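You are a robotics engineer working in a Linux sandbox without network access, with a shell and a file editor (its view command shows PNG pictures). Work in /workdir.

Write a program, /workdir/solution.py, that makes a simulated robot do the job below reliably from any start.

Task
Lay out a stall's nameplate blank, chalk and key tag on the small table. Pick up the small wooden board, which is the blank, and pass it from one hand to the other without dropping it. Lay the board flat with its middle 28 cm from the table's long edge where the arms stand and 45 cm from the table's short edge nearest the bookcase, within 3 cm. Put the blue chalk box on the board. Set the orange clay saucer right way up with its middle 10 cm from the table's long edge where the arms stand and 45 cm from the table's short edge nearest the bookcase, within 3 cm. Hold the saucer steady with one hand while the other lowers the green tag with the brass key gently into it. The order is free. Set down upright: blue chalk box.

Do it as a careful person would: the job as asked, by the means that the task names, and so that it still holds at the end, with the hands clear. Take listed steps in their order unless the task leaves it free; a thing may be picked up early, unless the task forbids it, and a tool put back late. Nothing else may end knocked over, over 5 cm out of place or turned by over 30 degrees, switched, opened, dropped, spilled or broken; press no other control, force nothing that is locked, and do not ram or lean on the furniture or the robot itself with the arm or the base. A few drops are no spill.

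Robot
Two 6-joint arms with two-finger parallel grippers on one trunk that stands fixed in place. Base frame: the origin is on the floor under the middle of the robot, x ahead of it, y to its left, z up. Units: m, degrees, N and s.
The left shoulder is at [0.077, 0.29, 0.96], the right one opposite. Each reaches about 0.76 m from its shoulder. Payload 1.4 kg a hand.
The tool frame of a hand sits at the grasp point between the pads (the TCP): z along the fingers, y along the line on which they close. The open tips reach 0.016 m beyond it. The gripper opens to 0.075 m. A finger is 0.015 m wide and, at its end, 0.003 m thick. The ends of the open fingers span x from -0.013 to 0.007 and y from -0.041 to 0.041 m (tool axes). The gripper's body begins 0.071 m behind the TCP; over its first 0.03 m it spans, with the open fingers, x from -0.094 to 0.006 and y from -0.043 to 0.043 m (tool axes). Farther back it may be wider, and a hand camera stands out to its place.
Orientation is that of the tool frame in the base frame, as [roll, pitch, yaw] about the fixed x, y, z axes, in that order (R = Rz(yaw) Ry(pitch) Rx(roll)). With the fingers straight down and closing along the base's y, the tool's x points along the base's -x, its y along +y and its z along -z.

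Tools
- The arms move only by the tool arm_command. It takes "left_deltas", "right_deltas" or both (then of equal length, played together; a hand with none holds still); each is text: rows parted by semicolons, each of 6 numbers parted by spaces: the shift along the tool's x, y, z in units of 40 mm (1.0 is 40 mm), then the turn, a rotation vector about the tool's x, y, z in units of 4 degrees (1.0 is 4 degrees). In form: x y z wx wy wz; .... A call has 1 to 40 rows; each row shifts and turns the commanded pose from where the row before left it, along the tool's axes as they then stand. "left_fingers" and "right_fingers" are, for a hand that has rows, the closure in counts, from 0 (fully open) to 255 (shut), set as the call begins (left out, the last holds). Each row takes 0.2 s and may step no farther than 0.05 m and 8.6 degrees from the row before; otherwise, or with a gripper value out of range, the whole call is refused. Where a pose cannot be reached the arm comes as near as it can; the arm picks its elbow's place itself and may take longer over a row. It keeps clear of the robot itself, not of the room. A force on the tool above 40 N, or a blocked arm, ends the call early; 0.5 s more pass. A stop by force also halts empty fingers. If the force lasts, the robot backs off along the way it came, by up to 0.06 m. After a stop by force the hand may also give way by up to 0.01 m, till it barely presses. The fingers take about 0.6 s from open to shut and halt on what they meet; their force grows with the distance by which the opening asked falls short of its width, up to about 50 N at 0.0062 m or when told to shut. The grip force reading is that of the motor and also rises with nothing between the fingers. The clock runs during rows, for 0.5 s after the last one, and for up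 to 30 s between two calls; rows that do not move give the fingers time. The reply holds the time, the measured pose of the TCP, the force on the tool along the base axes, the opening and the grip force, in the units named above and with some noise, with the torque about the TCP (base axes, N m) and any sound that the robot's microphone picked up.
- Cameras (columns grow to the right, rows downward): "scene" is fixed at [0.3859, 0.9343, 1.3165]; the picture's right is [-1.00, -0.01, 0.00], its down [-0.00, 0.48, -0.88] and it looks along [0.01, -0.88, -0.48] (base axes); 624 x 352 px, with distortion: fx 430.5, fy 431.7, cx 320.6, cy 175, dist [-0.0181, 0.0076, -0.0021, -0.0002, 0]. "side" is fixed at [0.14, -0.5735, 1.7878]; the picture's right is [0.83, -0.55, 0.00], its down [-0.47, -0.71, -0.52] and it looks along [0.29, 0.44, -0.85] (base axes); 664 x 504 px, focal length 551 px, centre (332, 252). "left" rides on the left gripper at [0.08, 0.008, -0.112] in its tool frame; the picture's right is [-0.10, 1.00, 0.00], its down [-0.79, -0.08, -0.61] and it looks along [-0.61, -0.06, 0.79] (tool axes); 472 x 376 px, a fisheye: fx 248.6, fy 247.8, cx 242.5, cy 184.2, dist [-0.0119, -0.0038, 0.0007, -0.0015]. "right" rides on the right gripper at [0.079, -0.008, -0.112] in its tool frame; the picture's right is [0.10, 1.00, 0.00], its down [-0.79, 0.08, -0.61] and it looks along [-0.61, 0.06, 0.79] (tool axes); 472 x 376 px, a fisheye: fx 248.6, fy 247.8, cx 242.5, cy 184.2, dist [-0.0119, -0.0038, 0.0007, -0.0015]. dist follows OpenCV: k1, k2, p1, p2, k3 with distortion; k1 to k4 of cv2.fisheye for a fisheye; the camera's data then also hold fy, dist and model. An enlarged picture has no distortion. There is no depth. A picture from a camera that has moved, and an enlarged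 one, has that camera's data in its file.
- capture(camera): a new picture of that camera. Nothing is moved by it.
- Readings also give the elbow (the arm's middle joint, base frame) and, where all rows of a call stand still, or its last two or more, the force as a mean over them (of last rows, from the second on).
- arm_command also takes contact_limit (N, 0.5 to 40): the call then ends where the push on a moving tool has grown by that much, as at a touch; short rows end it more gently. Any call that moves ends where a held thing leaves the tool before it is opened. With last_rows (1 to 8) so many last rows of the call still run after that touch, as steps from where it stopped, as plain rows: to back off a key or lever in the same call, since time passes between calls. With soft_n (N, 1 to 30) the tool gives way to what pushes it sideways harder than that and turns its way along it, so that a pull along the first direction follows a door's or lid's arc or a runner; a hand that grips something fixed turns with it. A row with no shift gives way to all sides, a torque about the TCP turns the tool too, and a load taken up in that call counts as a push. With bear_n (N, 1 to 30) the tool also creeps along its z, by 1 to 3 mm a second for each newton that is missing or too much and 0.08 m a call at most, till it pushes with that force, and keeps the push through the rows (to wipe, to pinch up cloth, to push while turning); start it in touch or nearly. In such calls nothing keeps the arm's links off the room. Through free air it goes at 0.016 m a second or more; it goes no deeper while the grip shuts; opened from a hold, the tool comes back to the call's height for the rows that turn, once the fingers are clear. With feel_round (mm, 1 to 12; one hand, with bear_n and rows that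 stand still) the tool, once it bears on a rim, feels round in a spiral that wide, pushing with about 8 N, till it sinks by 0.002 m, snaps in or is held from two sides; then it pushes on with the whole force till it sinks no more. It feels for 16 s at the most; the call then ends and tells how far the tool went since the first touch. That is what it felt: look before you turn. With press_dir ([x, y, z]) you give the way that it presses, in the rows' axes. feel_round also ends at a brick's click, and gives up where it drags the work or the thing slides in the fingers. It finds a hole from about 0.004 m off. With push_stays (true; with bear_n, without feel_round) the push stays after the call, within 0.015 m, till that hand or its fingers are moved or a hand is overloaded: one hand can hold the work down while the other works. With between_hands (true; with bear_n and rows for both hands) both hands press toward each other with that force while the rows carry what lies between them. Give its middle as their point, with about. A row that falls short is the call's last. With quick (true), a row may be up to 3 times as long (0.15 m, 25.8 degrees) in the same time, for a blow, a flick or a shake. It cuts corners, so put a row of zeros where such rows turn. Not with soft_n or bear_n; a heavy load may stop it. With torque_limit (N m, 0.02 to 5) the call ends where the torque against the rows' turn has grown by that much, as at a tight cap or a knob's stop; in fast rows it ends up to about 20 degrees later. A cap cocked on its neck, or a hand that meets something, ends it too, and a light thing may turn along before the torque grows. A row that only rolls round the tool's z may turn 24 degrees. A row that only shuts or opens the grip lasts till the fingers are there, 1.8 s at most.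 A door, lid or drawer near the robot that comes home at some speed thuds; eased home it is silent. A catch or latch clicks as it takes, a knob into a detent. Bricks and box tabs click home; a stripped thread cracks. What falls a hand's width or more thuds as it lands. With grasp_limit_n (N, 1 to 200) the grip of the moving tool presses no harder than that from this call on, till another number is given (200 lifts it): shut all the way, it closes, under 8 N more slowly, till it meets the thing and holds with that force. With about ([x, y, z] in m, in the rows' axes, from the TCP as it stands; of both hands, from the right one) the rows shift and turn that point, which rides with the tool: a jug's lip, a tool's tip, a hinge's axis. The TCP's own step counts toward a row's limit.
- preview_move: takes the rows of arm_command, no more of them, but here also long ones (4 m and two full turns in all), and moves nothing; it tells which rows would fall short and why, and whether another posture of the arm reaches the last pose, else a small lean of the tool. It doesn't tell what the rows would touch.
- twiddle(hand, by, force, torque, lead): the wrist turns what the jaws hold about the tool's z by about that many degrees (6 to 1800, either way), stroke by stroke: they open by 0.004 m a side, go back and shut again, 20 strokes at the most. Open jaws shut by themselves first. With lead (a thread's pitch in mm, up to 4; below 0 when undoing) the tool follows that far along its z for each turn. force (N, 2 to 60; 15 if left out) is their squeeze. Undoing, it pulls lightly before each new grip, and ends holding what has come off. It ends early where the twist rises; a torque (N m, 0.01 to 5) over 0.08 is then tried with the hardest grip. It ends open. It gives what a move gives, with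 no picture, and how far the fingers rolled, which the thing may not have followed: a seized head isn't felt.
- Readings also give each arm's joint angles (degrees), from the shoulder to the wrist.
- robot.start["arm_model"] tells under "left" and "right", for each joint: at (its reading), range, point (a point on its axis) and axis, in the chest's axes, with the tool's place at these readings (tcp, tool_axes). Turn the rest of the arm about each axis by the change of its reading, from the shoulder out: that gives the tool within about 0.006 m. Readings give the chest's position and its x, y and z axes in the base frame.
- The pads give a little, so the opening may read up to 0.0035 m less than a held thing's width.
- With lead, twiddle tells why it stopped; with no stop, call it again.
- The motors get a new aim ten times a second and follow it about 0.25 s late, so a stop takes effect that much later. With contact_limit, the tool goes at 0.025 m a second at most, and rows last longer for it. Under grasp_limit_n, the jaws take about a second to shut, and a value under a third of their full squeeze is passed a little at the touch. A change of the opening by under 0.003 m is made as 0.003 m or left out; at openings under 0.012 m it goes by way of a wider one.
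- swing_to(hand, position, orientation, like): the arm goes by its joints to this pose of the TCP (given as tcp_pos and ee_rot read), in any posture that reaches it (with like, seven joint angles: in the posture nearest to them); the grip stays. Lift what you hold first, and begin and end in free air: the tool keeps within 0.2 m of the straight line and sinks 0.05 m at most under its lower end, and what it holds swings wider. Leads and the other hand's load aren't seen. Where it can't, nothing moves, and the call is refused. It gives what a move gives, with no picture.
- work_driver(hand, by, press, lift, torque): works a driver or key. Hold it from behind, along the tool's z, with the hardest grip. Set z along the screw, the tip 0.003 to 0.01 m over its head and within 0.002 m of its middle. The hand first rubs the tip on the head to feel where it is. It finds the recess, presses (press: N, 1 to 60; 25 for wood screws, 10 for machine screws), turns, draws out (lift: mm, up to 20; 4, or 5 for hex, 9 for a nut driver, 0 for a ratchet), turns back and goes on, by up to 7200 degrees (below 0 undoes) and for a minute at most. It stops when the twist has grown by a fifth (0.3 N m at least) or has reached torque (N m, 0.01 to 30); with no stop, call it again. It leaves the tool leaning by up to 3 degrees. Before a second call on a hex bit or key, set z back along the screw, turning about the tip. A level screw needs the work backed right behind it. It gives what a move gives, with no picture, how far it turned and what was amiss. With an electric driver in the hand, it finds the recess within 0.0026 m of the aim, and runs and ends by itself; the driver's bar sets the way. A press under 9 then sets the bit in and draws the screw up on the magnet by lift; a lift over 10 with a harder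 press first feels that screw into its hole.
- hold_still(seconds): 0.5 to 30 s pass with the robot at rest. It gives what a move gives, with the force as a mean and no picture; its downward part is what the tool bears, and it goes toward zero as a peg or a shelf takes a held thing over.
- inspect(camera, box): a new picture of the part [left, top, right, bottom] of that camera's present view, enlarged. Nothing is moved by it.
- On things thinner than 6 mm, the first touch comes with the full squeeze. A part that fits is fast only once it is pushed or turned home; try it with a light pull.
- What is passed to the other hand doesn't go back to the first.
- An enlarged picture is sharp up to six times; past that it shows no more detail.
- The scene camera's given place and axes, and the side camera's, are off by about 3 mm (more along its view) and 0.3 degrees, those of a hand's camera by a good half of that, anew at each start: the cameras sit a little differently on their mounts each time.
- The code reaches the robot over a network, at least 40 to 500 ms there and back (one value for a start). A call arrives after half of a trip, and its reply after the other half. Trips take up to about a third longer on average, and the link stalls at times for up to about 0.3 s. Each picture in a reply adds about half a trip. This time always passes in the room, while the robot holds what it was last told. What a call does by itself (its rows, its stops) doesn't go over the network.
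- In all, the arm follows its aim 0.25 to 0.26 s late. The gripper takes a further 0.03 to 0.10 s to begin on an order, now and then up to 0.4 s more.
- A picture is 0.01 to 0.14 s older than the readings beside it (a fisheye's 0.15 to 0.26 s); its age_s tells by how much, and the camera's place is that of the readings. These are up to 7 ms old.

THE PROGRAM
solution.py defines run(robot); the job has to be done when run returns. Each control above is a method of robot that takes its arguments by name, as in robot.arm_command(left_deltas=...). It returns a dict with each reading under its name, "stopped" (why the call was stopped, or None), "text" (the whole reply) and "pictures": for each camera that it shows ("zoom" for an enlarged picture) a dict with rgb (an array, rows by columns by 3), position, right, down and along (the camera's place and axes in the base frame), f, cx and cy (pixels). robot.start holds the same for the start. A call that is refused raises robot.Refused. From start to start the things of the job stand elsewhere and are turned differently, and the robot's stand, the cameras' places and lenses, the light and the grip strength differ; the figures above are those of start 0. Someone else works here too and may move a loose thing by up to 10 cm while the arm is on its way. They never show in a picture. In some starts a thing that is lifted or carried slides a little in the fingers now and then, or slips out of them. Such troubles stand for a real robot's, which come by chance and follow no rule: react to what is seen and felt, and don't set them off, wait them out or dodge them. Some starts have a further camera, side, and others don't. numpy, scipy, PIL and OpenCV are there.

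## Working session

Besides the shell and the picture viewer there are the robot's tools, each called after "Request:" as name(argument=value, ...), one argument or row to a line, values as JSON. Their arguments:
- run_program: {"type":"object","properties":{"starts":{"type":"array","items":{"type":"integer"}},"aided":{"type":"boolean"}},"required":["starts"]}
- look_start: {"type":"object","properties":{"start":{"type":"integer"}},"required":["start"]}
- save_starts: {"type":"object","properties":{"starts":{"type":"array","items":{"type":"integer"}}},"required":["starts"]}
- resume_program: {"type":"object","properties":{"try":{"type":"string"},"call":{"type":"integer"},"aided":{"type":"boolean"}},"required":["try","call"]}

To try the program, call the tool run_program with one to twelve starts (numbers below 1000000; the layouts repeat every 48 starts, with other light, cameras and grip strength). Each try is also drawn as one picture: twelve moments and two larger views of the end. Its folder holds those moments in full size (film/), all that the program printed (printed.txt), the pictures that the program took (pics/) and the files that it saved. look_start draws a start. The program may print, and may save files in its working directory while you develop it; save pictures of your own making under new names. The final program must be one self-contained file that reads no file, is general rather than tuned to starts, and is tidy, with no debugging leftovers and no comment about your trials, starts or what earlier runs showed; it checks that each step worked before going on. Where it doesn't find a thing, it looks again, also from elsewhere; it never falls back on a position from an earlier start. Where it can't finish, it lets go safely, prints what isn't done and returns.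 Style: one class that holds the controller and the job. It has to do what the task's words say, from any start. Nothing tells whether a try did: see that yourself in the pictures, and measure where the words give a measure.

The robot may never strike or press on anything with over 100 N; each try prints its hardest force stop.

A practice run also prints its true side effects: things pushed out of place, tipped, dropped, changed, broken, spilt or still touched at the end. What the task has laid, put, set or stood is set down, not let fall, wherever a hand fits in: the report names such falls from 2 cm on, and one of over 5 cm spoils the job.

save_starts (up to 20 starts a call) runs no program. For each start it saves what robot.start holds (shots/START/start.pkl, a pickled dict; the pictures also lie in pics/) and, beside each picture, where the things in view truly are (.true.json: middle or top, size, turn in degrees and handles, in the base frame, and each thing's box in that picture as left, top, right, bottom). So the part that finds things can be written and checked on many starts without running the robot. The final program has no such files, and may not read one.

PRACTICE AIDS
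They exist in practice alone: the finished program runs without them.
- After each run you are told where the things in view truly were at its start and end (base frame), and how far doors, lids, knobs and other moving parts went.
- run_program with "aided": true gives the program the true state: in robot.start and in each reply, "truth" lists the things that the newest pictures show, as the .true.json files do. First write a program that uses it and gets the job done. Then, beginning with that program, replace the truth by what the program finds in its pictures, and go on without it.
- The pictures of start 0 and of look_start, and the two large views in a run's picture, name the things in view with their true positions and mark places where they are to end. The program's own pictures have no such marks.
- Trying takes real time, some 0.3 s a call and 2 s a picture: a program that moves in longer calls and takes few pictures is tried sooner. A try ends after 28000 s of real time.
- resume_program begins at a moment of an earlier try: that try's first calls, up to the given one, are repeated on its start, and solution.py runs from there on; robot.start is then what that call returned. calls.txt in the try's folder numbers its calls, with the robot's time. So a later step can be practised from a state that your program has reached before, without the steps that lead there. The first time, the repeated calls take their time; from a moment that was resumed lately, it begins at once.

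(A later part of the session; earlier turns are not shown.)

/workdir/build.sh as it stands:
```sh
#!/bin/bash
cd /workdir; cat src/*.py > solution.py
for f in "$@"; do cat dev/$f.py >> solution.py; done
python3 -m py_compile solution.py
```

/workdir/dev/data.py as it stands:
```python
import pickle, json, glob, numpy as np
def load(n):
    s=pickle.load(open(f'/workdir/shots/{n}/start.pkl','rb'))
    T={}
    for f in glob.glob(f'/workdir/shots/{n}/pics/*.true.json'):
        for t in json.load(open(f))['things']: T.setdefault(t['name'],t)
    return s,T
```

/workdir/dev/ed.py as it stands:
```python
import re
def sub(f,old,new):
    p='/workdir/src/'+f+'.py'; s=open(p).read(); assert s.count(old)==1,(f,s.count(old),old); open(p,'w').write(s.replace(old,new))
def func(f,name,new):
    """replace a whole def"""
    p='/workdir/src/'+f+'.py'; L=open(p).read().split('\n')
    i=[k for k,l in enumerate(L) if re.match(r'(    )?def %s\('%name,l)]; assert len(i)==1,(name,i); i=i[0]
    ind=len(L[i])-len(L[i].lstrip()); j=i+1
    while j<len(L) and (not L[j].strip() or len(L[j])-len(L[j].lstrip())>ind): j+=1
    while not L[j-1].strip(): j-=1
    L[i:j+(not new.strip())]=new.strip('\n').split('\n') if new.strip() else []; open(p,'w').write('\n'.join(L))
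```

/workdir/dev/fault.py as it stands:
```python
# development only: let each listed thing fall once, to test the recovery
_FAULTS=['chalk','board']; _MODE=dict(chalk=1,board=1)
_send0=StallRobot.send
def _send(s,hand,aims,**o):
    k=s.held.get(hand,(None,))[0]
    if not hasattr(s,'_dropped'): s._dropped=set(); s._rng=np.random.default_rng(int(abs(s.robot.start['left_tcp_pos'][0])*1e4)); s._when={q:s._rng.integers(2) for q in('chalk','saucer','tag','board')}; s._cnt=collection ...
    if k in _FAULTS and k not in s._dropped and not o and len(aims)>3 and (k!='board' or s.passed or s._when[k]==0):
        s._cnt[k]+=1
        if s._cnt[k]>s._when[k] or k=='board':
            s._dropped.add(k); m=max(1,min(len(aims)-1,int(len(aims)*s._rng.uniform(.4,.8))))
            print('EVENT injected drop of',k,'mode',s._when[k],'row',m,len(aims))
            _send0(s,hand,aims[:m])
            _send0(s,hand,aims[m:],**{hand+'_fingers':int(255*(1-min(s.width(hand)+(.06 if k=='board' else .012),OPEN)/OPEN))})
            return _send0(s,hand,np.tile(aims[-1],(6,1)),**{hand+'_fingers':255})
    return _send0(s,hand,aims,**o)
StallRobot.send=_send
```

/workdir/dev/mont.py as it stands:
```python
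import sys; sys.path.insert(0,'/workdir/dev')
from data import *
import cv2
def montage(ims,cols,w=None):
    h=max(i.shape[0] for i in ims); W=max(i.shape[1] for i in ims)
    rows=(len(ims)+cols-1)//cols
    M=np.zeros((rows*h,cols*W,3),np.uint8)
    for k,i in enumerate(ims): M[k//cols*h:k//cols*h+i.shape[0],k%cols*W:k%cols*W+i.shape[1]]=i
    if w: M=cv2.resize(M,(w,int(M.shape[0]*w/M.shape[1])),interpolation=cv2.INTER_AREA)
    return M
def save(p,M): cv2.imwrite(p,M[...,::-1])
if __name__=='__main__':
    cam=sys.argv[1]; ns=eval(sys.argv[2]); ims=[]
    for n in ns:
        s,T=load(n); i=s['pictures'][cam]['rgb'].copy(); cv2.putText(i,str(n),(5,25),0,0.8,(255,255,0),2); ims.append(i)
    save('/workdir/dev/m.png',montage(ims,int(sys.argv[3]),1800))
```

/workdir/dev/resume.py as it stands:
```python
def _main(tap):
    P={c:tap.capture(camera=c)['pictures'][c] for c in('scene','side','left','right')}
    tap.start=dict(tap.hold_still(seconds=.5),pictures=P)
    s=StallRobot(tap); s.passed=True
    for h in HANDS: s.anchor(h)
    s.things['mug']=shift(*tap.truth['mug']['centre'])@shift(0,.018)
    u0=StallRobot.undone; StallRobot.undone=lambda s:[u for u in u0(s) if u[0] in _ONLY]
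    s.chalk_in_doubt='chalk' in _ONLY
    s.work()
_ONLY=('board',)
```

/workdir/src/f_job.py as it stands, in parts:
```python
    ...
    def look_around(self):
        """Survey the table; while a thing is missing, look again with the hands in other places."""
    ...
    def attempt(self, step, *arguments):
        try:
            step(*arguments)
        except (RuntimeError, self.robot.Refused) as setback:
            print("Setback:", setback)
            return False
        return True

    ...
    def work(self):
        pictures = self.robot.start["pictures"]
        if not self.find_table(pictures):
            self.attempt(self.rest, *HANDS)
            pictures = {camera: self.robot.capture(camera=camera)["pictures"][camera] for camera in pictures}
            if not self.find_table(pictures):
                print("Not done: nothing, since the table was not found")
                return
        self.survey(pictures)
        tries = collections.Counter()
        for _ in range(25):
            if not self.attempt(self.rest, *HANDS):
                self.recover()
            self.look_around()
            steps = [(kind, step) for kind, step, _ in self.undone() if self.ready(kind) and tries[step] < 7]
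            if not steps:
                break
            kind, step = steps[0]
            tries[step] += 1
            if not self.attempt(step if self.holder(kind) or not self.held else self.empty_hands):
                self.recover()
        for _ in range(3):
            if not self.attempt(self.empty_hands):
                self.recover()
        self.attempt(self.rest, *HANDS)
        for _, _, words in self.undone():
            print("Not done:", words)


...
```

```bash
cd /workdir; grep -v "None False" $(ls -d runs/* | tail -1)/log.txt | sed 's/table \[[^;]*;//; s/; saucer.*//' | cut -c1-200 | head -30
```

```text
   #9 survey 7s mug [ 516 -110  788] yaw 0 tilt 0 e18;  board [678  67 745] yaw 79 tilt 0 e5
   #13 survey 5s mug [ 516 -110  788] yaw 0 tilt 0 e18;  board [679  69 745] yaw 80 tilt 0 e5
[#13 84s] push_board
   plan 2.29 left skip ((),) (0.3s)
   #18 look left board True err [-3.3  5.  -6.1 -0.6  2.  -0.5] w 59.7 [680  68 745] yaw 80 tilt 0 TRUE [0.683, 0.07, 0.745] yaw 80.0 tilt 180 
   #28 survey 5s mug [ 516 -110  788] yaw 0 tilt 0 e18;  board [619  56 745] yaw 83 tilt 0 e5
[#28 110s] push_board
   plan 0.49 left skip ((),) (0.4s)
   #33 look left board True err [-3.7  5.3 -4.9 -0.3  1.9 -0.4] w 59.7 [620  56 745] yaw 83 tilt 0 TRUE [0.624, 0.059, 0.745] yaw 83.0 tilt 180 
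   #43 survey 6s mug [ 516 -110  788] yaw 0 tilt 0 e18;  board [597  51 745] yaw 82 tilt 0 e3
real time 82 cpu 8
```

```bash
cd /workdir; sed -i "s/_ONLY=('board',)/_ONLY=('board','chalk')/; s/    s.things\['mug'\]=shift/    if 'mug' in tap.truth: s.things['mug']=shift/" dev/resume.py; sed -i "s/^    s.work()/    s.work(); tap.capture(camera='side'); print('EVENT end',_tr(s,'chalk'),_tr(s,'board'))/" dev/resume.py; ./build.sh debug resume; grep -n "examine" runs/016_start1100/log.txt
```

```text
105:[#133 154s] examine_chalk
```

Request:
resume_program(
  try="015_start1101",
  call=91,
  aided=true,
)

```text
start 1101: the program ran to its end; ended at 224 s after 76 calls; force stops 0; side effects: none; picture: runs/019_start1101/film.png
truly, at the start (base frame, m): small wooden board middle [0.562, -0.16, 0.84], turned -180.0 degrees; side table top top [0.57, 0.0, 0.74], turned 90.0 degrees; blue chalk box middle [0.351, -0.156, 0.758], turned -126.0 degrees; clay saucer middle [0.5, 0.26, 0.754], turned -90.0 degrees; green key fob middle [0.35, 0.142, 0.748], turned 78.0 degrees; key ring middle [0.342, 0.104, 0.743], turned to 1.9 degrees (shut -100.0, open 100.0); brass key middle [0.352, 0.087, 0.742], turned to 1.1 degrees (shut -125.0, open 45.0)
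truly, at the end (base frame, m): small wooden board middle [0.537, -0.001, 0.745], turned 90.0 degrees; side table top top [0.57, 0.0, 0.74], turned 90.0 degrees; blue chalk box middle [0.536, -0.029, 0.769], turned -120.0 degrees; clay saucer middle [0.5, 0.26, 0.754], turned -90.0 degrees; green key fob middle [0.35, 0.142, 0.748], turned 78.0 degrees; key ring middle [0.342, 0.104, 0.743], turned to 1.9 degrees (shut -100.0, open 100.0); brass key middle [0.352, 0.087, 0.742], turned to 1.1 degrees (shut -125.0, open 45.0); mug middle [0.562, -0.178, 0.787], turned -90.0 degrees
truly, parts that move: key ring turns from -100 (shut) to 100 (open) degrees: 1.9 at the start, 1.9 to 1.9 on the way, 1.9 at the end; brass key turns from -125 (shut) to 45 (open) degrees: 1.1 at the start, 1.1 to 1.1 on the way, 1.1 at the end
EVENT stance roll -90 [422 -64 753] yaw 68 tilt 90  TRUE [0.42, -0.06, 0.753] yaw -112.0 tilt 90
EVENT stance roll -0 [ 383 -335  758] yaw 0 tilt 0  TRUE [0.383, -0.332, 0.758] yaw -180.0 tilt 0
EVENT end  TRUE [0.536, -0.029, 0.769] yaw -120.0 tilt 0  TRUE [0.537, -0.001, 0.745] yaw 90.0 tilt 0
real time 192 cpu 16
```

```bash
cd /workdir; grep -v "None False" $(ls -d runs/* | tail -1)/log.txt | sed 's/survey.*; chalk/survey chalk/; s/; tag.*//' | cut -c1-220 | head -40
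```

```text
   #9 survey chalk [420 -62 758] yaw 65 tilt 0 e5
   #13 survey chalk [419 -62 758] yaw 66 tilt 0 e5
[#13 122s] examine_chalk
EVENT stance roll -90 [422 -64 753] yaw 68 tilt 90  TRUE [0.42, -0.06, 0.753] yaw -112.0 tilt 90
   #20 survey chalk [422 -63 753] yaw 67 tilt 90 e3
[#20 138s] place_chalk
   plan inf  skip ((),) (0.8s)
   plan inf  skip ({'tag', 'saucer'},) (0.7s)
[#20 138s] put_aside chalk
[#20 138s] close_on right chalk
   #23 look right chalk True err [ 2.  -0.6  6.4  1.3 -1.8  3.2] w 48.1 [422 -61 753] yaw 68 tilt 90 TRUE [0.42, -0.06, 0.753] yaw -112.0 tilt 90 
   #25 look right chalk True err [ 1.8 -0.8  5.9  1.3 -2.   3.2] w 48.1 [421 -61 753] yaw 68 tilt 90 TRUE [0.42, -0.06, 0.753] yaw -112.0 tilt 90 
   #27 look right chalk True err [ 1.6 -1.   5.6  1.3 -2.   3.2] w 48.1 [421 -61 753] yaw 67 tilt 90 TRUE [0.42, -0.06, 0.753] yaw -112.0 tilt 90 
   #28 shut right 0.0357 18.8 [0.1, -1.4, 1.1] [ 33.  45.  93.  30.   8. -30.]
   #30 look right chalk True err [ 0.6 -1.6  4.8  1.2 -2.   3.2] w 35.7 [418 -62 790] yaw 67 tilt 90 TRUE [0.417, -0.06, 0.791] yaw -112.0 tilt 90 inhand [ 1.8  0.6 -1.8  0.   0.8  0.2]
[#30 154s] set_down right
   #32 look right chalk True err [ 0.2 -7.7  1.  -1.6 -5.6  1.2] w 35.7 [ 388 -320  800] yaw -0 tilt 26 TRUE [0.384, -0.32, 0.797] yaw -180.0 tilt 26 inhand [ 1.9  0.7 -1.4 -0.2  0.4  0.1]
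[#35 165s] let_go right
   #42 survey chalk [ 384 -333  758] yaw 1 tilt 0 e1
[#42 173s] examine_chalk
EVENT stance roll -0 [ 383 -335  758] yaw 0 tilt 0  TRUE [0.383, -0.332, 0.758] yaw -180.0 tilt 0
   #49 survey chalk [ 384 -333  758] yaw 1 tilt 0 e2
[#49 184s] place_chalk
   plan 0.87 right skip ((),) (1.4s)
[#49 184s] close_on right chalk
   #52 look right chalk True err [ 1.9 -5.5  7.1 -0.6 -2.5  3.4] w 47.6 [ 387 -335  758] yaw 0 tilt 0 TRUE [0.383, -0.332, 0.758] yaw -180.0 tilt 0 
   #55 look right chalk True err [ 1.7 -5.1  6.9 -0.4 -2.4  3.5] w 47.6 [ 387 -335  758] yaw 1 tilt 0 TRUE [0.383, -0.332, 0.758] yaw -180.0 tilt 0 
   #57 look right chalk True err [ 2.3 -5.4  7.  -0.4 -2.4  3.5] w 47.6 [ 388 -334  758] yaw 1 tilt 0 TRUE [0.383, -0.332, 0.758] yaw -180.0 tilt 0 
   #60 shut right 0.0258 19.2 [1.7, -0.5, -0.5] [ -6.  22. 135.   2.   2.  -2.]
   #62 look right chalk True err [ 1.3 -5.6  6.7 -0.4 -2.4  3.6] w 25.8 [ 387 -331  798] yaw -0 tilt 1 TRUE [0.383, -0.328, 0.797] yaw -180.0 tilt 1 inhand [-2.5  0.6 -0.7  0.4  0.1  0.5]
[#62 203s] set_down right board
   #64 look right chalk True err [ 1.1 -2.8  5.4  0.8 -2.5  3.3] w 25.8 [541 -31 820] yaw 60 tilt 1 TRUE [0.539, -0.028, 0.819] yaw -120.0 tilt 2 inhand [-2.4  0.7 -0.9  0.2  0.1  0.5]
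   #66 look right board True err [ 1.  -2.8  5.5  0.8 -2.5  3.3] w 25.8 [537  -2 745] yaw 90 tilt 0 TRUE [0.537, -0.001, 0.745] yaw 90.0 tilt 0 
[#68 215s] let_go right
   #75 survey chalk [537 -33 769] yaw 61 tilt 0 e4
EVENT end  TRUE [0.536, -0.029, 0.769] yaw -120.0 tilt 0  TRUE [0.537, -0.001, 0.745] yaw 90.0 tilt 0
real time 192 cpu 16
```

```bash
cd /workdir/dev; export OMP_NUM_THREADS=1 OPENBLAS_NUM_THREADS=1
python3 - <<'E'
from ed import *
sub('f_job','except (RuntimeError, self.robot.Refused) as setback:','except (RuntimeError, ValueError, LookupError, self.robot.Refused) as setback:')
sub('f_job','''            self.look_around()
''','''            self.attempt(self.look_around)
''')
sub('f_job','for _ in range(25):','for _ in range(30):')
s=open('fault.py').read()
s=s.replace("_FAULTS=['chalk','board']; _MODE=dict(chalk=1,board=1)","_FAULTS=['chalk','board','tag','saucer']; _MODE=dict(chalk=1,tag=1,saucer=1); _LIMIT=2400")
open('fault.py','w').write(s)
E
cd ..; ./build.sh debug; cd dev; (timeout 550 python3 mock.py "range(0,48,2)" q > /tmp/a.txt & timeout 550 python3 mock.py "range(1,48,2)" q > /tmp/b.txt; wait); cat /tmp/a.txt /tmp/b.txt | wc -l; grep -hE "\[|PARK|inf" /tmp/a.txt /tmp/b.txt; tail -qn1 /tmp/a.txt /tmp/b.txt; cd ..; ./build.sh debug fault
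```

```text
48
46 rss 198 calls 138 260s cpu 11 3.68l 2.06l 0.96r 0.50l 0.00l 0.74l 0.43l 
47 rss 197 calls 139 268s cpu 10 3.19l 1.80l 1.09r 3.53l 0.00l 0.66l 0.36l 
```

Request:
run_program(
  starts=[1105,1106,1109,1111,1114,1117,1120,1124],
  aided=true,
)

```text
start 1105: the program ran to its end; ended at 574 s after 327 calls; force stops 0; side effects: blue box was dropped, not set down; blue chalk box was let fall 12 cm into its place; picture: runs/020_start1105/film.png
truly, at the start (base frame, m): small wooden board middle [0.586, -0.21, 0.84], turned -180.0 degrees; side table top top [0.57, -0.05, 0.74], turned 90.0 degrees; blue chalk box middle [0.397, -0.332, 0.758], turned -92.0 degrees; clay saucer middle [0.69, 0.144, 0.754], turned -79.0 degrees; green key fob middle [0.468, 0.13, 0.748], turned 162.0 degrees; key ring middle [0.504, 0.118, 0.743], turned to 1.9 degrees (shut -100.0, open 100.0); brass key middle [0.523, 0.127, 0.742], turned to 1.1 degrees (shut -125.0, open 45.0)
truly, at the end (base frame, m): small wooden board middle [0.535, -0.053, 0.745], turned 90.0 degrees; side table top top [0.57, -0.05, 0.74], turned 90.0 degrees; blue chalk box middle [0.527, -0.2, 0.764], turned -88.0 degrees; clay saucer middle [0.362, -0.052, 0.754], turned -155.0 degrees; green key fob middle [0.38, -0.044, 0.753], turned 59.0 degrees; key ring middle [0.36, -0.077, 0.748], turned to 2.0 degrees (shut -100.0, open 100.0); brass key middle [0.341, -0.069, 0.747], turned to -125.0 degrees (shut -125.0, open 45.0); mug middle [0.586, -0.228, 0.787], turned -90.0 degrees
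truly, parts that move: key ring turns from -100 (shut) to 100 (open) degrees: 1.9 at the start, -100 to 2 on the way, 2 at the end; brass key turns from -125 (shut) to 45 (open) degrees: 1.1 at the start, -125 to 42.3 on the way, -125 at the end
EVENT injected drop of board mode 0 row 3 5
Setback: the chalk is not where it was
EVENT stance roll 0 [ 468 -359  758] yaw 94 tilt 0  TRUE [0.468, -0.354, 0.758] yaw -86.0 tilt 0
Setback: the chalk is not where it was
EVENT stance roll 0 [ 468 -359  758] yaw 94 tilt 0  TRUE [0.468, -0.354, 0.758] yaw -86.0 tilt 0
EVENT injected drop of chalk mode 1 row 12 25
EVENT #120 {'heard': 'thud'}
Setback: the chalk slipped out of the right hand
Setback: the chalk is not where it was
EVENT stance roll 0 [ 528 -206  758] yaw 91 tilt 0  TRUE [0.527, -0.2, 0.764] yaw -88.0 tilt 6
EVENT stance roll 0 [ 527 -206  758] yaw 92 tilt 0  TRUE [0.527, -0.2, 0.764] yaw -88.0 tilt 6
Setback: the chalk is not where it was
EVENT stance roll -0 [ 527 -205  758] yaw 91 tilt 0  TRUE [0.527, -0.2, 0.764] yaw -88.0 tilt 6
Setback: found no way to move the chalk
Setback: found no way to move the chalk
Setback: found no way to move the chalk
Setback: found no way to move the chalk
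EVENT injected drop of saucer mode 1 row 10 19
Setback: the saucer slipped out of the left hand
EVENT injected drop of tag mode 1 row 6 15
Setback: the tag slipped out of the left hand
Not done: the chalk box is not seen to be upright
Not done: the chalk box does not stand on the board
real time 1089 cpu 101

start 1106: the program ran to its end; ended at 462 s after 288 calls; force stops 0; side effects: key fob on the floor; key fob was dropped, not set down; picture: runs/020_start1106/film.png
truly, at the start (base frame, m): small wooden board middle [0.574, -0.11, 0.84], turned -180.0 degrees; side table top top [0.57, 0.05, 0.74], turned 90.0 degrees; blue chalk box middle [0.349, 0.019, 0.758], turned -142.0 degrees; clay saucer middle [0.705, 0.28, 0.754], turned 79.0 degrees; green key fob middle [0.415, 0.313, 0.748], turned -98.0 degrees; key ring middle [0.42, 0.351, 0.743], turned to 1.9 degrees (shut -100.0, open 100.0); brass key middle [0.408, 0.368, 0.742], turned to 1.1 degrees (shut -125.0, open 45.0)
truly, at the end (base frame, m): small wooden board middle [0.544, 0.047, 0.745], turned 105.0 degrees; side table top top [0.57, 0.05, 0.74], turned 90.0 degrees; blue chalk box middle [0.546, 0.046, 0.769], turned 121.0 degrees; clay saucer middle [0.35, -0.365, 0.754], turned 126.0 degrees; green key fob middle [0.03, -0.843, 0.008], turned -93.0 degrees
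truly, parts that move: key ring turns from -100 (shut) to 100 (open) degrees: 1.9 at the start, -100 to 1.9 on the way, -100 at the end; brass key turns from -125 (shut) to 45 (open) degrees: 1.1 at the start, -121.9 to 1.4 on the way, -86.3 at the end
EVENT injected drop of board mode 0 row 2 5
EVENT injected drop of chalk mode 1 row 19 29
Setback: the chalk slipped out of the left hand
EVENT stance roll 0 [422  42 758] yaw 116 tilt 0  TRUE [0.403, 0.05, 0.758] yaw 116.0 tilt 0
EVENT stance roll -0 [398  50 758] yaw 116 tilt 0  TRUE [0.397, 0.052, 0.758] yaw 116.0 tilt 0
EVENT injected drop of saucer mode 1 row 10 22
Setback: the saucer slipped out of the left hand
EVENT injected drop of tag mode 1 row 36 47
Setback: the tag slipped out of the left hand
Setback: the tag is not where it was
Setback: the saucer is not where it was
EVENT #281 {'heard': 'thud, thud, thud'}
Setback: the tag slipped out of the right hand
Not done: the saucer does not stand in its place
Not done: the tag is not lowered into the saucer
real time 965 cpu 69

start 1109: the program ran to its end; ended at 513 s after 281 calls; force stops 0; side effects: none; picture: runs/020_start1109/film.png
truly, at the start (base frame, m): small wooden board middle [0.619, -0.16, 0.84], turned -180.0 degrees; side table top top [0.62, 0.0, 0.74], turned 90.0 degrees; blue chalk box middle [0.396, -0.266, 0.758], turned 166.0 degrees; clay saucer middle [0.613, 0.163, 0.754], turned 93.0 degrees; green key fob middle [0.495, 0.155, 0.748], turned -155.0 degrees; key ring middle [0.529, 0.171, 0.743], turned to 1.9 degrees (shut -100.0, open 100.0); brass key middle [0.537, 0.19, 0.742], turned to 1.1 degrees (shut -125.0, open 45.0); mug middle [0.619, -0.178, 0.787], turned -90.0 degrees
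truly, at the end (base frame, m): small wooden board middle [0.597, 0.008, 0.745], turned 40.0 degrees; side table top top [0.62, 0.0, 0.74], turned 90.0 degrees; blue chalk box middle [0.591, 0.004, 0.769], turned -158.0 degrees; clay saucer middle [0.42, -0.004, 0.754], turned 46.0 degrees; green key fob middle [0.431, 0.008, 0.753], turned 94.0 degrees
truly, parts that move: key ring turns from -100 (shut) to 100 (open) degrees: 1.9 at the start, -100 to 2 on the way, 2 at the end; brass key turns from -125 (shut) to 45 (open) degrees: 1.1 at the start, -125 to 31.3 on the way, -125 at the end
EVENT injected drop of board mode 1 row 17 35
Setback: the board slipped out of the right hand
EVENT injected drop of saucer mode 1 row 6 15
Setback: the saucer slipped out of the left hand
EVENT injected drop of chalk mode 1 row 11 27
EVENT #130 {'heard': 'thud'}
Setback: the chalk slipped out of the right hand
EVENT stance roll -0 [ 469 -204  758] yaw 177 tilt 0  TRUE [0.469, -0.206, 0.758] yaw 178.0 tilt 0
EVENT injected drop of tag mode 1 row 16 33
Setback: the tag slipped out of the left hand
real time 1018 cpu 45

start 1111: the program ran to its end; ended at 444 s after 286 calls; force stops 0; side effects: key fob was dropped, not set down; picture: runs/020_start1111/film.png
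truly, at the start (base frame, m): small wooden board middle [0.592, -0.16, 0.84], turned -180.0 degrees; side table top top [0.52, 0.0, 0.74], turned 90.0 degrees; blue chalk box middle [0.375, -0.282, 0.758], turned 9.0 degrees; clay saucer middle [0.538, 0.159, 0.754], turned -101.0 degrees; green key fob middle [0.326, 0.176, 0.748], turned 165.0 degrees; key ring middle [0.363, 0.166, 0.743], turned to 1.9 degrees (shut -100.0, open 100.0); brass key middle [0.381, 0.175, 0.742], turned to 1.1 degrees (shut -125.0, open 45.0)
truly, at the end (base frame, m): small wooden board middle [0.486, 0.006, 0.745], turned -124.0 degrees; side table top top [0.52, 0.0, 0.74], turned 90.0 degrees; blue chalk box middle [0.486, 0.007, 0.769], turned 71.0 degrees; clay saucer middle [0.314, -0.003, 0.754], turned 150.0 degrees; green key fob middle [0.371, 0.049, 0.748], turned 134.0 degrees
truly, parts that move: key ring turns from -100 (shut) to 100 (open) degrees: 1.9 at the start, -83.7 to 18.3 on the way, 18.3 at the end; brass key turns from -125 (shut) to 45 (open) degrees: 1.1 at the start, -48.5 to 2 on the way, -48.5 at the end
EVENT injected drop of board mode 1 row 12 22
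Setback: the board slipped out of the right hand
EVENT injected drop of saucer mode 1 row 10 17
Setback: the saucer slipped out of the left hand
EVENT injected drop of chalk mode 1 row 10 21
EVENT #150 {'heard': 'thud'}
Setback: the chalk slipped out of the right hand
EVENT stance roll -0 [ 444 -205  758] yaw 19 tilt 0  TRUE [0.445, -0.204, 0.758] yaw 19.0 tilt 0
EVENT injected drop of tag mode 1 row 6 13
Setback: the tag slipped out of the left hand
Setback: found no way to move the tag
Setback: found no way to move the tag
Setback: found no way to move the tag
Setback: found no way to move the tag
Setback: found no way to move the tag
Setback: found no way to move the tag
Not done: the tag is not lowered into the saucer
real time 958 cpu 78

start 1114: the program ran to its end; ended at 434 s after 266 calls; force stops 0; side effects: blue box tipped; key fob was dropped, not set down; picture: runs/020_start1114/film.png
truly, at the start (base frame, m): small wooden board middle [0.617, -0.21, 0.84], turned -180.0 degrees; side table top top [0.62, -0.05, 0.74], turned 90.0 degrees; blue chalk box middle [0.372, -0.299, 0.758], turned -65.0 degrees; clay saucer middle [0.645, 0.224, 0.754], turned -79.0 degrees; green key fob middle [0.414, 0.093, 0.748], turned 142.0 degrees; brass key middle [0.464, 0.071, 0.742], turned to 1.1 degrees (shut -125.0, open 45.0)
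truly, at the end (base frame, m): small wooden board middle [0.589, -0.055, 0.745], turned 105.0 degrees; side table top top [0.62, -0.05, 0.74], turned 90.0 degrees; blue chalk box middle [0.59, -0.055, 0.764], turned 14.0 degrees; clay saucer middle [0.414, -0.044, 0.754], turned -122.0 degrees; green key fob middle [0.458, 0.023, 0.773], turned -92.0 degrees; mug middle [0.617, -0.228, 0.787], turned -90.0 degrees
truly, parts that move: brass key turns from -125 (shut) to 45 (open) degrees: 1.1 at the start, -41.8 to 1.8 on the way, -19.2 at the end; key ring turns from -100 (shut) to 100 (open) degrees: 1.9 at the start, -84.1 to 100 on the way, 100 at the end
EVENT injected drop of board mode 0 row 2 5
EVENT #71 {'right hand out of reach, approached as far as the arm can': "row 1 (row 1: the arm can't take that pose from this posture; short by 0.0 m and 3.0 degrees)"}
EVENT injected drop of chalk mode 1 row 28 38
Setback: the chalk slipped out of the right hand
EVENT stance roll -0 [460 -89 758] yaw 71 tilt 0  TRUE [0.47, -0.087, 0.753] yaw 72.0 tilt 90
Setback: the chalk is not where it was
EVENT stance roll -90 [585 -54 764] yaw 14 tilt 90  TRUE [0.59, -0.055, 0.764] yaw 14.0 tilt 90
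EVENT injected drop of saucer mode 1 row 13 18
Setback: the saucer slipped out of the left hand
EVENT injected drop of tag mode 1 row 8 15
Setback: the tag slipped out of the left hand
Not done: the tag is not lowered into the saucer
real time 845 cpu 58

start 1117: the program ran to its end; ended at 654 s after 393 calls; force stops 0; side effects: blue chalk box was let fall 3 cm into its place; picture: runs/020_start1117/film.png
truly, at the start (base frame, m): small wooden board middle [0.455, -0.16, 0.84], turned -180.0 degrees; side table top top [0.57, 0.0, 0.74], turned 90.0 degrees; blue chalk box middle [0.279, -0.247, 0.758], turned 95.0 degrees; clay saucer middle [0.432, 0.223, 0.754], turned -173.0 degrees; green key fob middle [0.279, 0.227, 0.748], turned -5.0 degrees; brass key middle [0.253, 0.229, 0.712], turned to -42.9 degrees (shut -125.0, open 45.0); mug middle [0.455, -0.178, 0.787], turned -90.0 degrees
truly, at the end (base frame, m): small wooden board middle [0.553, -0.002, 0.745], turned 146.0 degrees; side table top top [0.57, 0.0, 0.74], turned 90.0 degrees; blue chalk box middle [0.444, -0.168, 0.853], turned 111.0 degrees; clay saucer middle [0.366, -0.008, 0.754], turned 26.0 degrees; green key fob middle [0.38, -0.013, 0.753], turned 30.0 degrees; mug middle [0.455, -0.178, 0.787], turned -90.0 degrees; key ring middle [0.347, -0.033, 0.748], turned to 2.0 degrees (shut -100.0, open 100.0)
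truly, parts that move: brass key turns from -125 (shut) to 45 (open) degrees: -42.9 at the start, -125 to -41.7 on the way, -125 at the end; key ring turns from -100 (shut) to 100 (open) degrees: -84.6 at the start, -100 to 2 on the way, 2 at the end; desk lamp switch slides from 0 (shut) to 2 (open) mm: -0 at the start, -0 to -0 on the way, -0 at the end
EVENT injected drop of board mode 1 row 18 33
Setback: the board slipped out of the right hand
EVENT injected drop of chalk mode 1 row 11 22
Setback: the chalk slipped out of the left hand
EVENT injected drop of saucer mode 1 row 11 17
Setback: the saucer slipped out of the left hand
EVENT injected drop of tag mode 1 row 8 13
Setback: the tag slipped out of the left hand
Not done: the chalk box does not stand on the board
real time 1157 cpu 91

start 1120: the program ran to its end; ended at 363 s after 239 calls; force stops 0; side effects: none; picture: runs/020_start1120/film.png
truly, at the start (base frame, m): small wooden board middle [0.624, -0.16, 0.84], turned -180.0 degrees; side table top top [0.57, 0.0, 0.74], turned 90.0 degrees; blue chalk box middle [0.33, -0.211, 0.758], turned -96.0 degrees; clay saucer middle [0.68, 0.174, 0.754], turned -175.0 degrees; green key fob middle [0.509, 0.254, 0.748], turned -54.0 degrees; brass key middle [0.466, 0.289, 0.742], turned to 1.1 degrees (shut -125.0, open 45.0); key ring middle [0.486, 0.285, 0.743], turned to 1.9 degrees (shut -100.0, open 100.0)
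truly, at the end (base frame, m): small wooden board middle [0.538, -0.005, 0.745], turned 62.0 degrees; side table top top [0.57, 0.0, 0.74], turned 90.0 degrees; blue chalk box middle [0.535, -0.004, 0.769], turned -132.0 degrees; clay saucer middle [0.36, 0.004, 0.754], turned 133.0 degrees; green key fob middle [0.375, 0.0, 0.753], turned 30.0 degrees
truly, parts that move: brass key turns from -125 (shut) to 45 (open) degrees: 1.1 at the start, -125 to 1.7 on the way, -125 at the end; key ring turns from -100 (shut) to 100 (open) degrees: 1.9 at the start, -100 to 2 on the way, 2 at the end
EVENT injected drop of board mode 0 row 3 5
EVENT injected drop of chalk mode 1 row 12 18
Setback: the chalk slipped out of the right hand
EVENT stance roll 0 [497 -86 769] yaw 69 tilt 0  TRUE [0.497, -0.086, 0.769] yaw -111.0 tilt 0
EVENT injected drop of saucer mode 1 row 21 32
Setback: the saucer slipped out of the left hand
EVENT injected drop of tag mode 1 row 10 18
EVENT #189 {'heard': 'thud'}
Setback: the tag slipped out of the left hand
real time 767 cpu 48

start 1124: the program ran to its end; ended at 545 s after 344 calls; force stops 0; side effects: blue box tipped; blue box was dropped, not set down; blue chalk box was let fall 12 cm into its place; picture: runs/020_start1124/film.png
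truly, at the start (base frame, m): small wooden board middle [0.552, -0.21, 0.84], turned -180.0 degrees; side table top top [0.57, -0.05, 0.74], turned 90.0 degrees; blue chalk box middle [0.336, -0.295, 0.758], turned 134.0 degrees; clay saucer middle [0.6, 0.141, 0.754], turned -14.0 degrees; green key fob middle [0.444, 0.197, 0.748], turned 60.0 degrees; brass key middle [0.429, 0.144, 0.742], turned to 1.1 degrees (shut -125.0, open 45.0)
truly, at the end (base frame, m): small wooden board middle [0.537, -0.045, 0.745], turned -172.0 degrees; side table top top [0.57, -0.05, 0.74], turned 90.0 degrees; blue chalk box middle [0.578, -0.113, 0.759], turned 8.0 degrees; clay saucer middle [0.365, -0.065, 0.754], turned -69.0 degrees; green key fob middle [0.377, -0.054, 0.753], turned 91.0 degrees; mug middle [0.552, -0.228, 0.787], turned -90.0 degrees; brass key middle [0.357, -0.095, 0.747], turned to -125.0 degrees (shut -125.0, open 45.0); key ring middle [0.377, -0.092, 0.748], turned to 2.0 degrees (shut -100.0, open 100.0)
truly, parts that move: brass key turns from -125 (shut) to 45 (open) degrees: 1.1 at the start, -125 to 1.6 on the way, -125 at the end; key ring turns from -100 (shut) to 100 (open) degrees: 1.9 at the start, -100 to 2.6 on the way, 2 at the end
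EVENT injected drop of board mode 1 row 4 10
Setback: the board slipped out of the right hand
Setback: the chalk is not where it was
EVENT stance roll 0 [ 338 -299  758] yaw -46 tilt 0  TRUE [0.336, -0.295, 0.758] yaw 134.0 tilt 0
EVENT injected drop of chalk mode 1 row 40 52
Setback: the chalk slipped out of the right hand
EVENT stance roll -90 [585 -94 764] yaw -0 tilt 90  TRUE [0.582, -0.094, 0.764] yaw -1.0 tilt 90
Setback: the chalk is not where it was
Setback: the chalk is not where it was
Setback: the chalk is not where it was
Setback: the chalk is not where it was
Setback: the chalk is not where it was
EVENT stance roll 0 [ 581 -116  758] yaw 8 tilt 0  TRUE [0.578, -0.113, 0.759] yaw 8.0 tilt 64
EVENT injected drop of saucer mode 1 row 10 16
Setback: the saucer slipped out of the left hand
EVENT injected drop of tag mode 1 row 6 16
Setback: the tag slipped out of the left hand
Not done: the chalk box does not stand on the board
real time 1023 cpu 83
```

```bash
cd /workdir; for r in 020_start1124:1 020_start1105:2 016_start1109:2; do echo == $r; grep -B3 -m${r#*:} "chalk is not where" runs/${r%:*}/log.txt | grep look | cut -c1-190; done; echo; sed -n '/tag slipped out of the left/,$p' runs/020_start1106/log.txt | grep -v "None False" | sed 's/survey.*; saucer/survey saucer/; s/err \[[^]]*\]//' | cut -c1-170 | head -36
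cd dev; python3 - <<'E'
import cv2,re
from mont import *
ims=[]
for r,ks in(('020_start1124',[0]),('020_start1105',[1]),('016_start1109',[0,1])):
    R='/workdir/runs/'+r; M=list(re.finditer(r'#(\d+) look (\w+) chalk[^\n]*\nSetback: the chalk is not',open(R+'/log.txt').read()))
    for k in ks: m=M[k]; ims.append(cv2.imread(R+'/ov_%03d_%s.jpg'%(int(m.group(1)),m.group(2)))[...,::-1])
save('m.png',montage(ims,2,None))
E
```

```text
== 020_start1124:1
   #85 look right chalk True err [ 3.2 -2.1  2.5 -1.   1.   1.7] w 48.0 [ 360 -319  758] yaw -47 tilt 0 TRUE [0.336, -0.295, 0.758] yaw 134.0 tilt 0 
== 020_start1105:2
   #73 look right chalk False err [ 1.4 -6.3  0.8 -1.   0.4 -1.4] w 47.6 [ 398 -336  758] yaw 88 tilt 0 TRUE [0.468, -0.354, 0.758] yaw -86.0 tilt 0 
   #92 look right chalk True err [ 0.6 -5.3  0.3 -1.   0.6 -1.5] w 47.6 [ 468 -385  758] yaw 94 tilt 0 TRUE [0.468, -0.354, 0.758] yaw -86.0 tilt 0 
== 016_start1109:2
   #187 look right chalk True err [14.8  3.5  2.5  0.   0.3  0.1] w 48.0 [ 417 -263  758] yaw -13 tilt 0 TRUE [0.396, -0.266, 0.758] yaw 166.0 tilt 0 
   #206 look left chalk True err [ 8.8  4.8  4.  -0.3 -1.6  1.8] w 48.3 [ 412 -266  758] yaw -14 tilt 0 TRUE [0.396, -0.266, 0.758] yaw 166.0 tilt 0 
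   #208 look left chalk True err [ 5.4  4.8  3.4 -0.1 -1.4  1.4] w 48.3 [ 412 -265  758] yaw -13 tilt 0 TRUE [0.396, -0.266, 0.758] yaw 166.0 tilt 0 
   #210 look left chalk False err [ 1.9  4.2  1.9  0.1 -1.4  1. ] w 48.3 [ 412 -265  758] yaw -13 tilt 0 TRUE [0.396, -0.266, 0.758] yaw 166.0 tilt 0 

Setback: the tag slipped out of the left hand
[#205 326s] recover
[#206 328s] let_go left
[#210 337s] let_go right
   #220 survey saucer [364  50 754] yaw -90 tilt 0 e2; tag [371  81 752] yaw -54 tilt 0 e14 handle 7
[#220 345s] place_tag
   plan 0.77 left skip ((),) (2.7s)
[#220 345s] close_on left tag
   #223 look left tag True  w 68.0 [374  65 752] yaw -58 tilt 0 TRUE [0.374, 0.072, 0.763] yaw 134.0 tilt 25 
   #225 look left tag True  w 68.0 [373  62 752] yaw -60 tilt 0 TRUE [0.374, 0.072, 0.763] yaw 134.0 tilt 25 
   #229 settle left over [ 2.7 -1.   1.7 -0.3 -0.5  0.2] [0.7, 1.8, 5.6]
   #230 look left tag True  w 68.3 [374  46 752] yaw -63 tilt 0 TRUE [0.372, 0.066, 0.762] yaw 126.0 tilt 24 
Setback: the tag is not where it was
[#230 364s] recover
[#231 366s] let_go left
   #241 survey saucer [357  45 754] yaw -90 tilt 0 e3; tag [370  63 752] yaw 126 tilt 0 e12 handle 10
[#241 374s] place_tag
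   plan 0.94 right skip ((),) (6.1s)
[#241 374s] close_on right tag
   #244 look right tag True  w 67.5 [365  66 752] yaw 135 tilt 0 TRUE [0.366, 0.067, 0.762] yaw 130.0 tilt 24 
   #246 look right tag True  w 67.5 [365  65 752] yaw 136 tilt 0 TRUE [0.366, 0.067, 0.762] yaw 130.0 tilt 24 
   #248 look right tag True  w 67.8 [365  64 752] yaw 136 tilt 0 TRUE [0.365, 0.067, 0.762] yaw 131.0 tilt 24 
   #249 shut right 0.0502 17.8 [-4.1, -3.9, 3.1] [37. 64. 65. 55. 28. 83.]
   #251 look right tag True  w 46.7 [361  65 844] yaw 137 tilt 1 TRUE [0.361, 0.069, 0.852] yaw 136.0 tilt 26 inhand [ 2.8 -0.9 -1.   0.1 -0.  -1.5]
   plan 0.24 right skip ((),) (0.1s)
[#252 410s] close_on left saucer
   #255 look left saucer False  w 28.1 [357  45 754] yaw 75 tilt 0 TRUE [0.298, -0.403, 0.996] yaw 96.0 tilt 41 
Setback: the saucer is not where it was
[#255 416s] recover
[#256 418s] let_go left
   #263 survey 5s table [569  45 740] yaw -0 tilt 0 e5; board [546  40 745] yaw -75 tilt 0 e7; mug [ 573 -107  788] yaw 1 tilt 0 e21; chalk [547  43 769] yaw 120 tilt 0 e
   #267 survey 4s table [569  45 740] yaw -0 tilt 0 e5; board [544  44 745] yaw -75 tilt 0 e3; mug [ 573 -107  788] yaw 1 tilt 0 e21; chalk [547  46 769] yaw 120 tilt 0 e
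   #271 survey 5s table [569  45 740] yaw -0 tilt 0 e5; board [544  44 745] yaw -75 tilt 0 e3; mug [ 573 -107  788] yaw 1 tilt 0 e21; chalk [544  48 769] yaw 118 tilt 0 e
   #275 survey 4s table [569  45 740] yaw -0 tilt 0 e5; board [545  45 745] yaw -75 tilt 0 e2; mug [ 573 -107  788] yaw 1 tilt 0 e21; chalk [547  42 769] yaw 119 tilt 0 e
   #279 survey 5s table [569  45 740] yaw -0 tilt 0 e5; board [545  42 745] yaw -75 tilt 0 e5; mug [ 573 -107  788] yaw 1 tilt 0 e21; chalk [547  44 769] yaw 120 tilt 0 e
[#279 443s] put_aside tag
```

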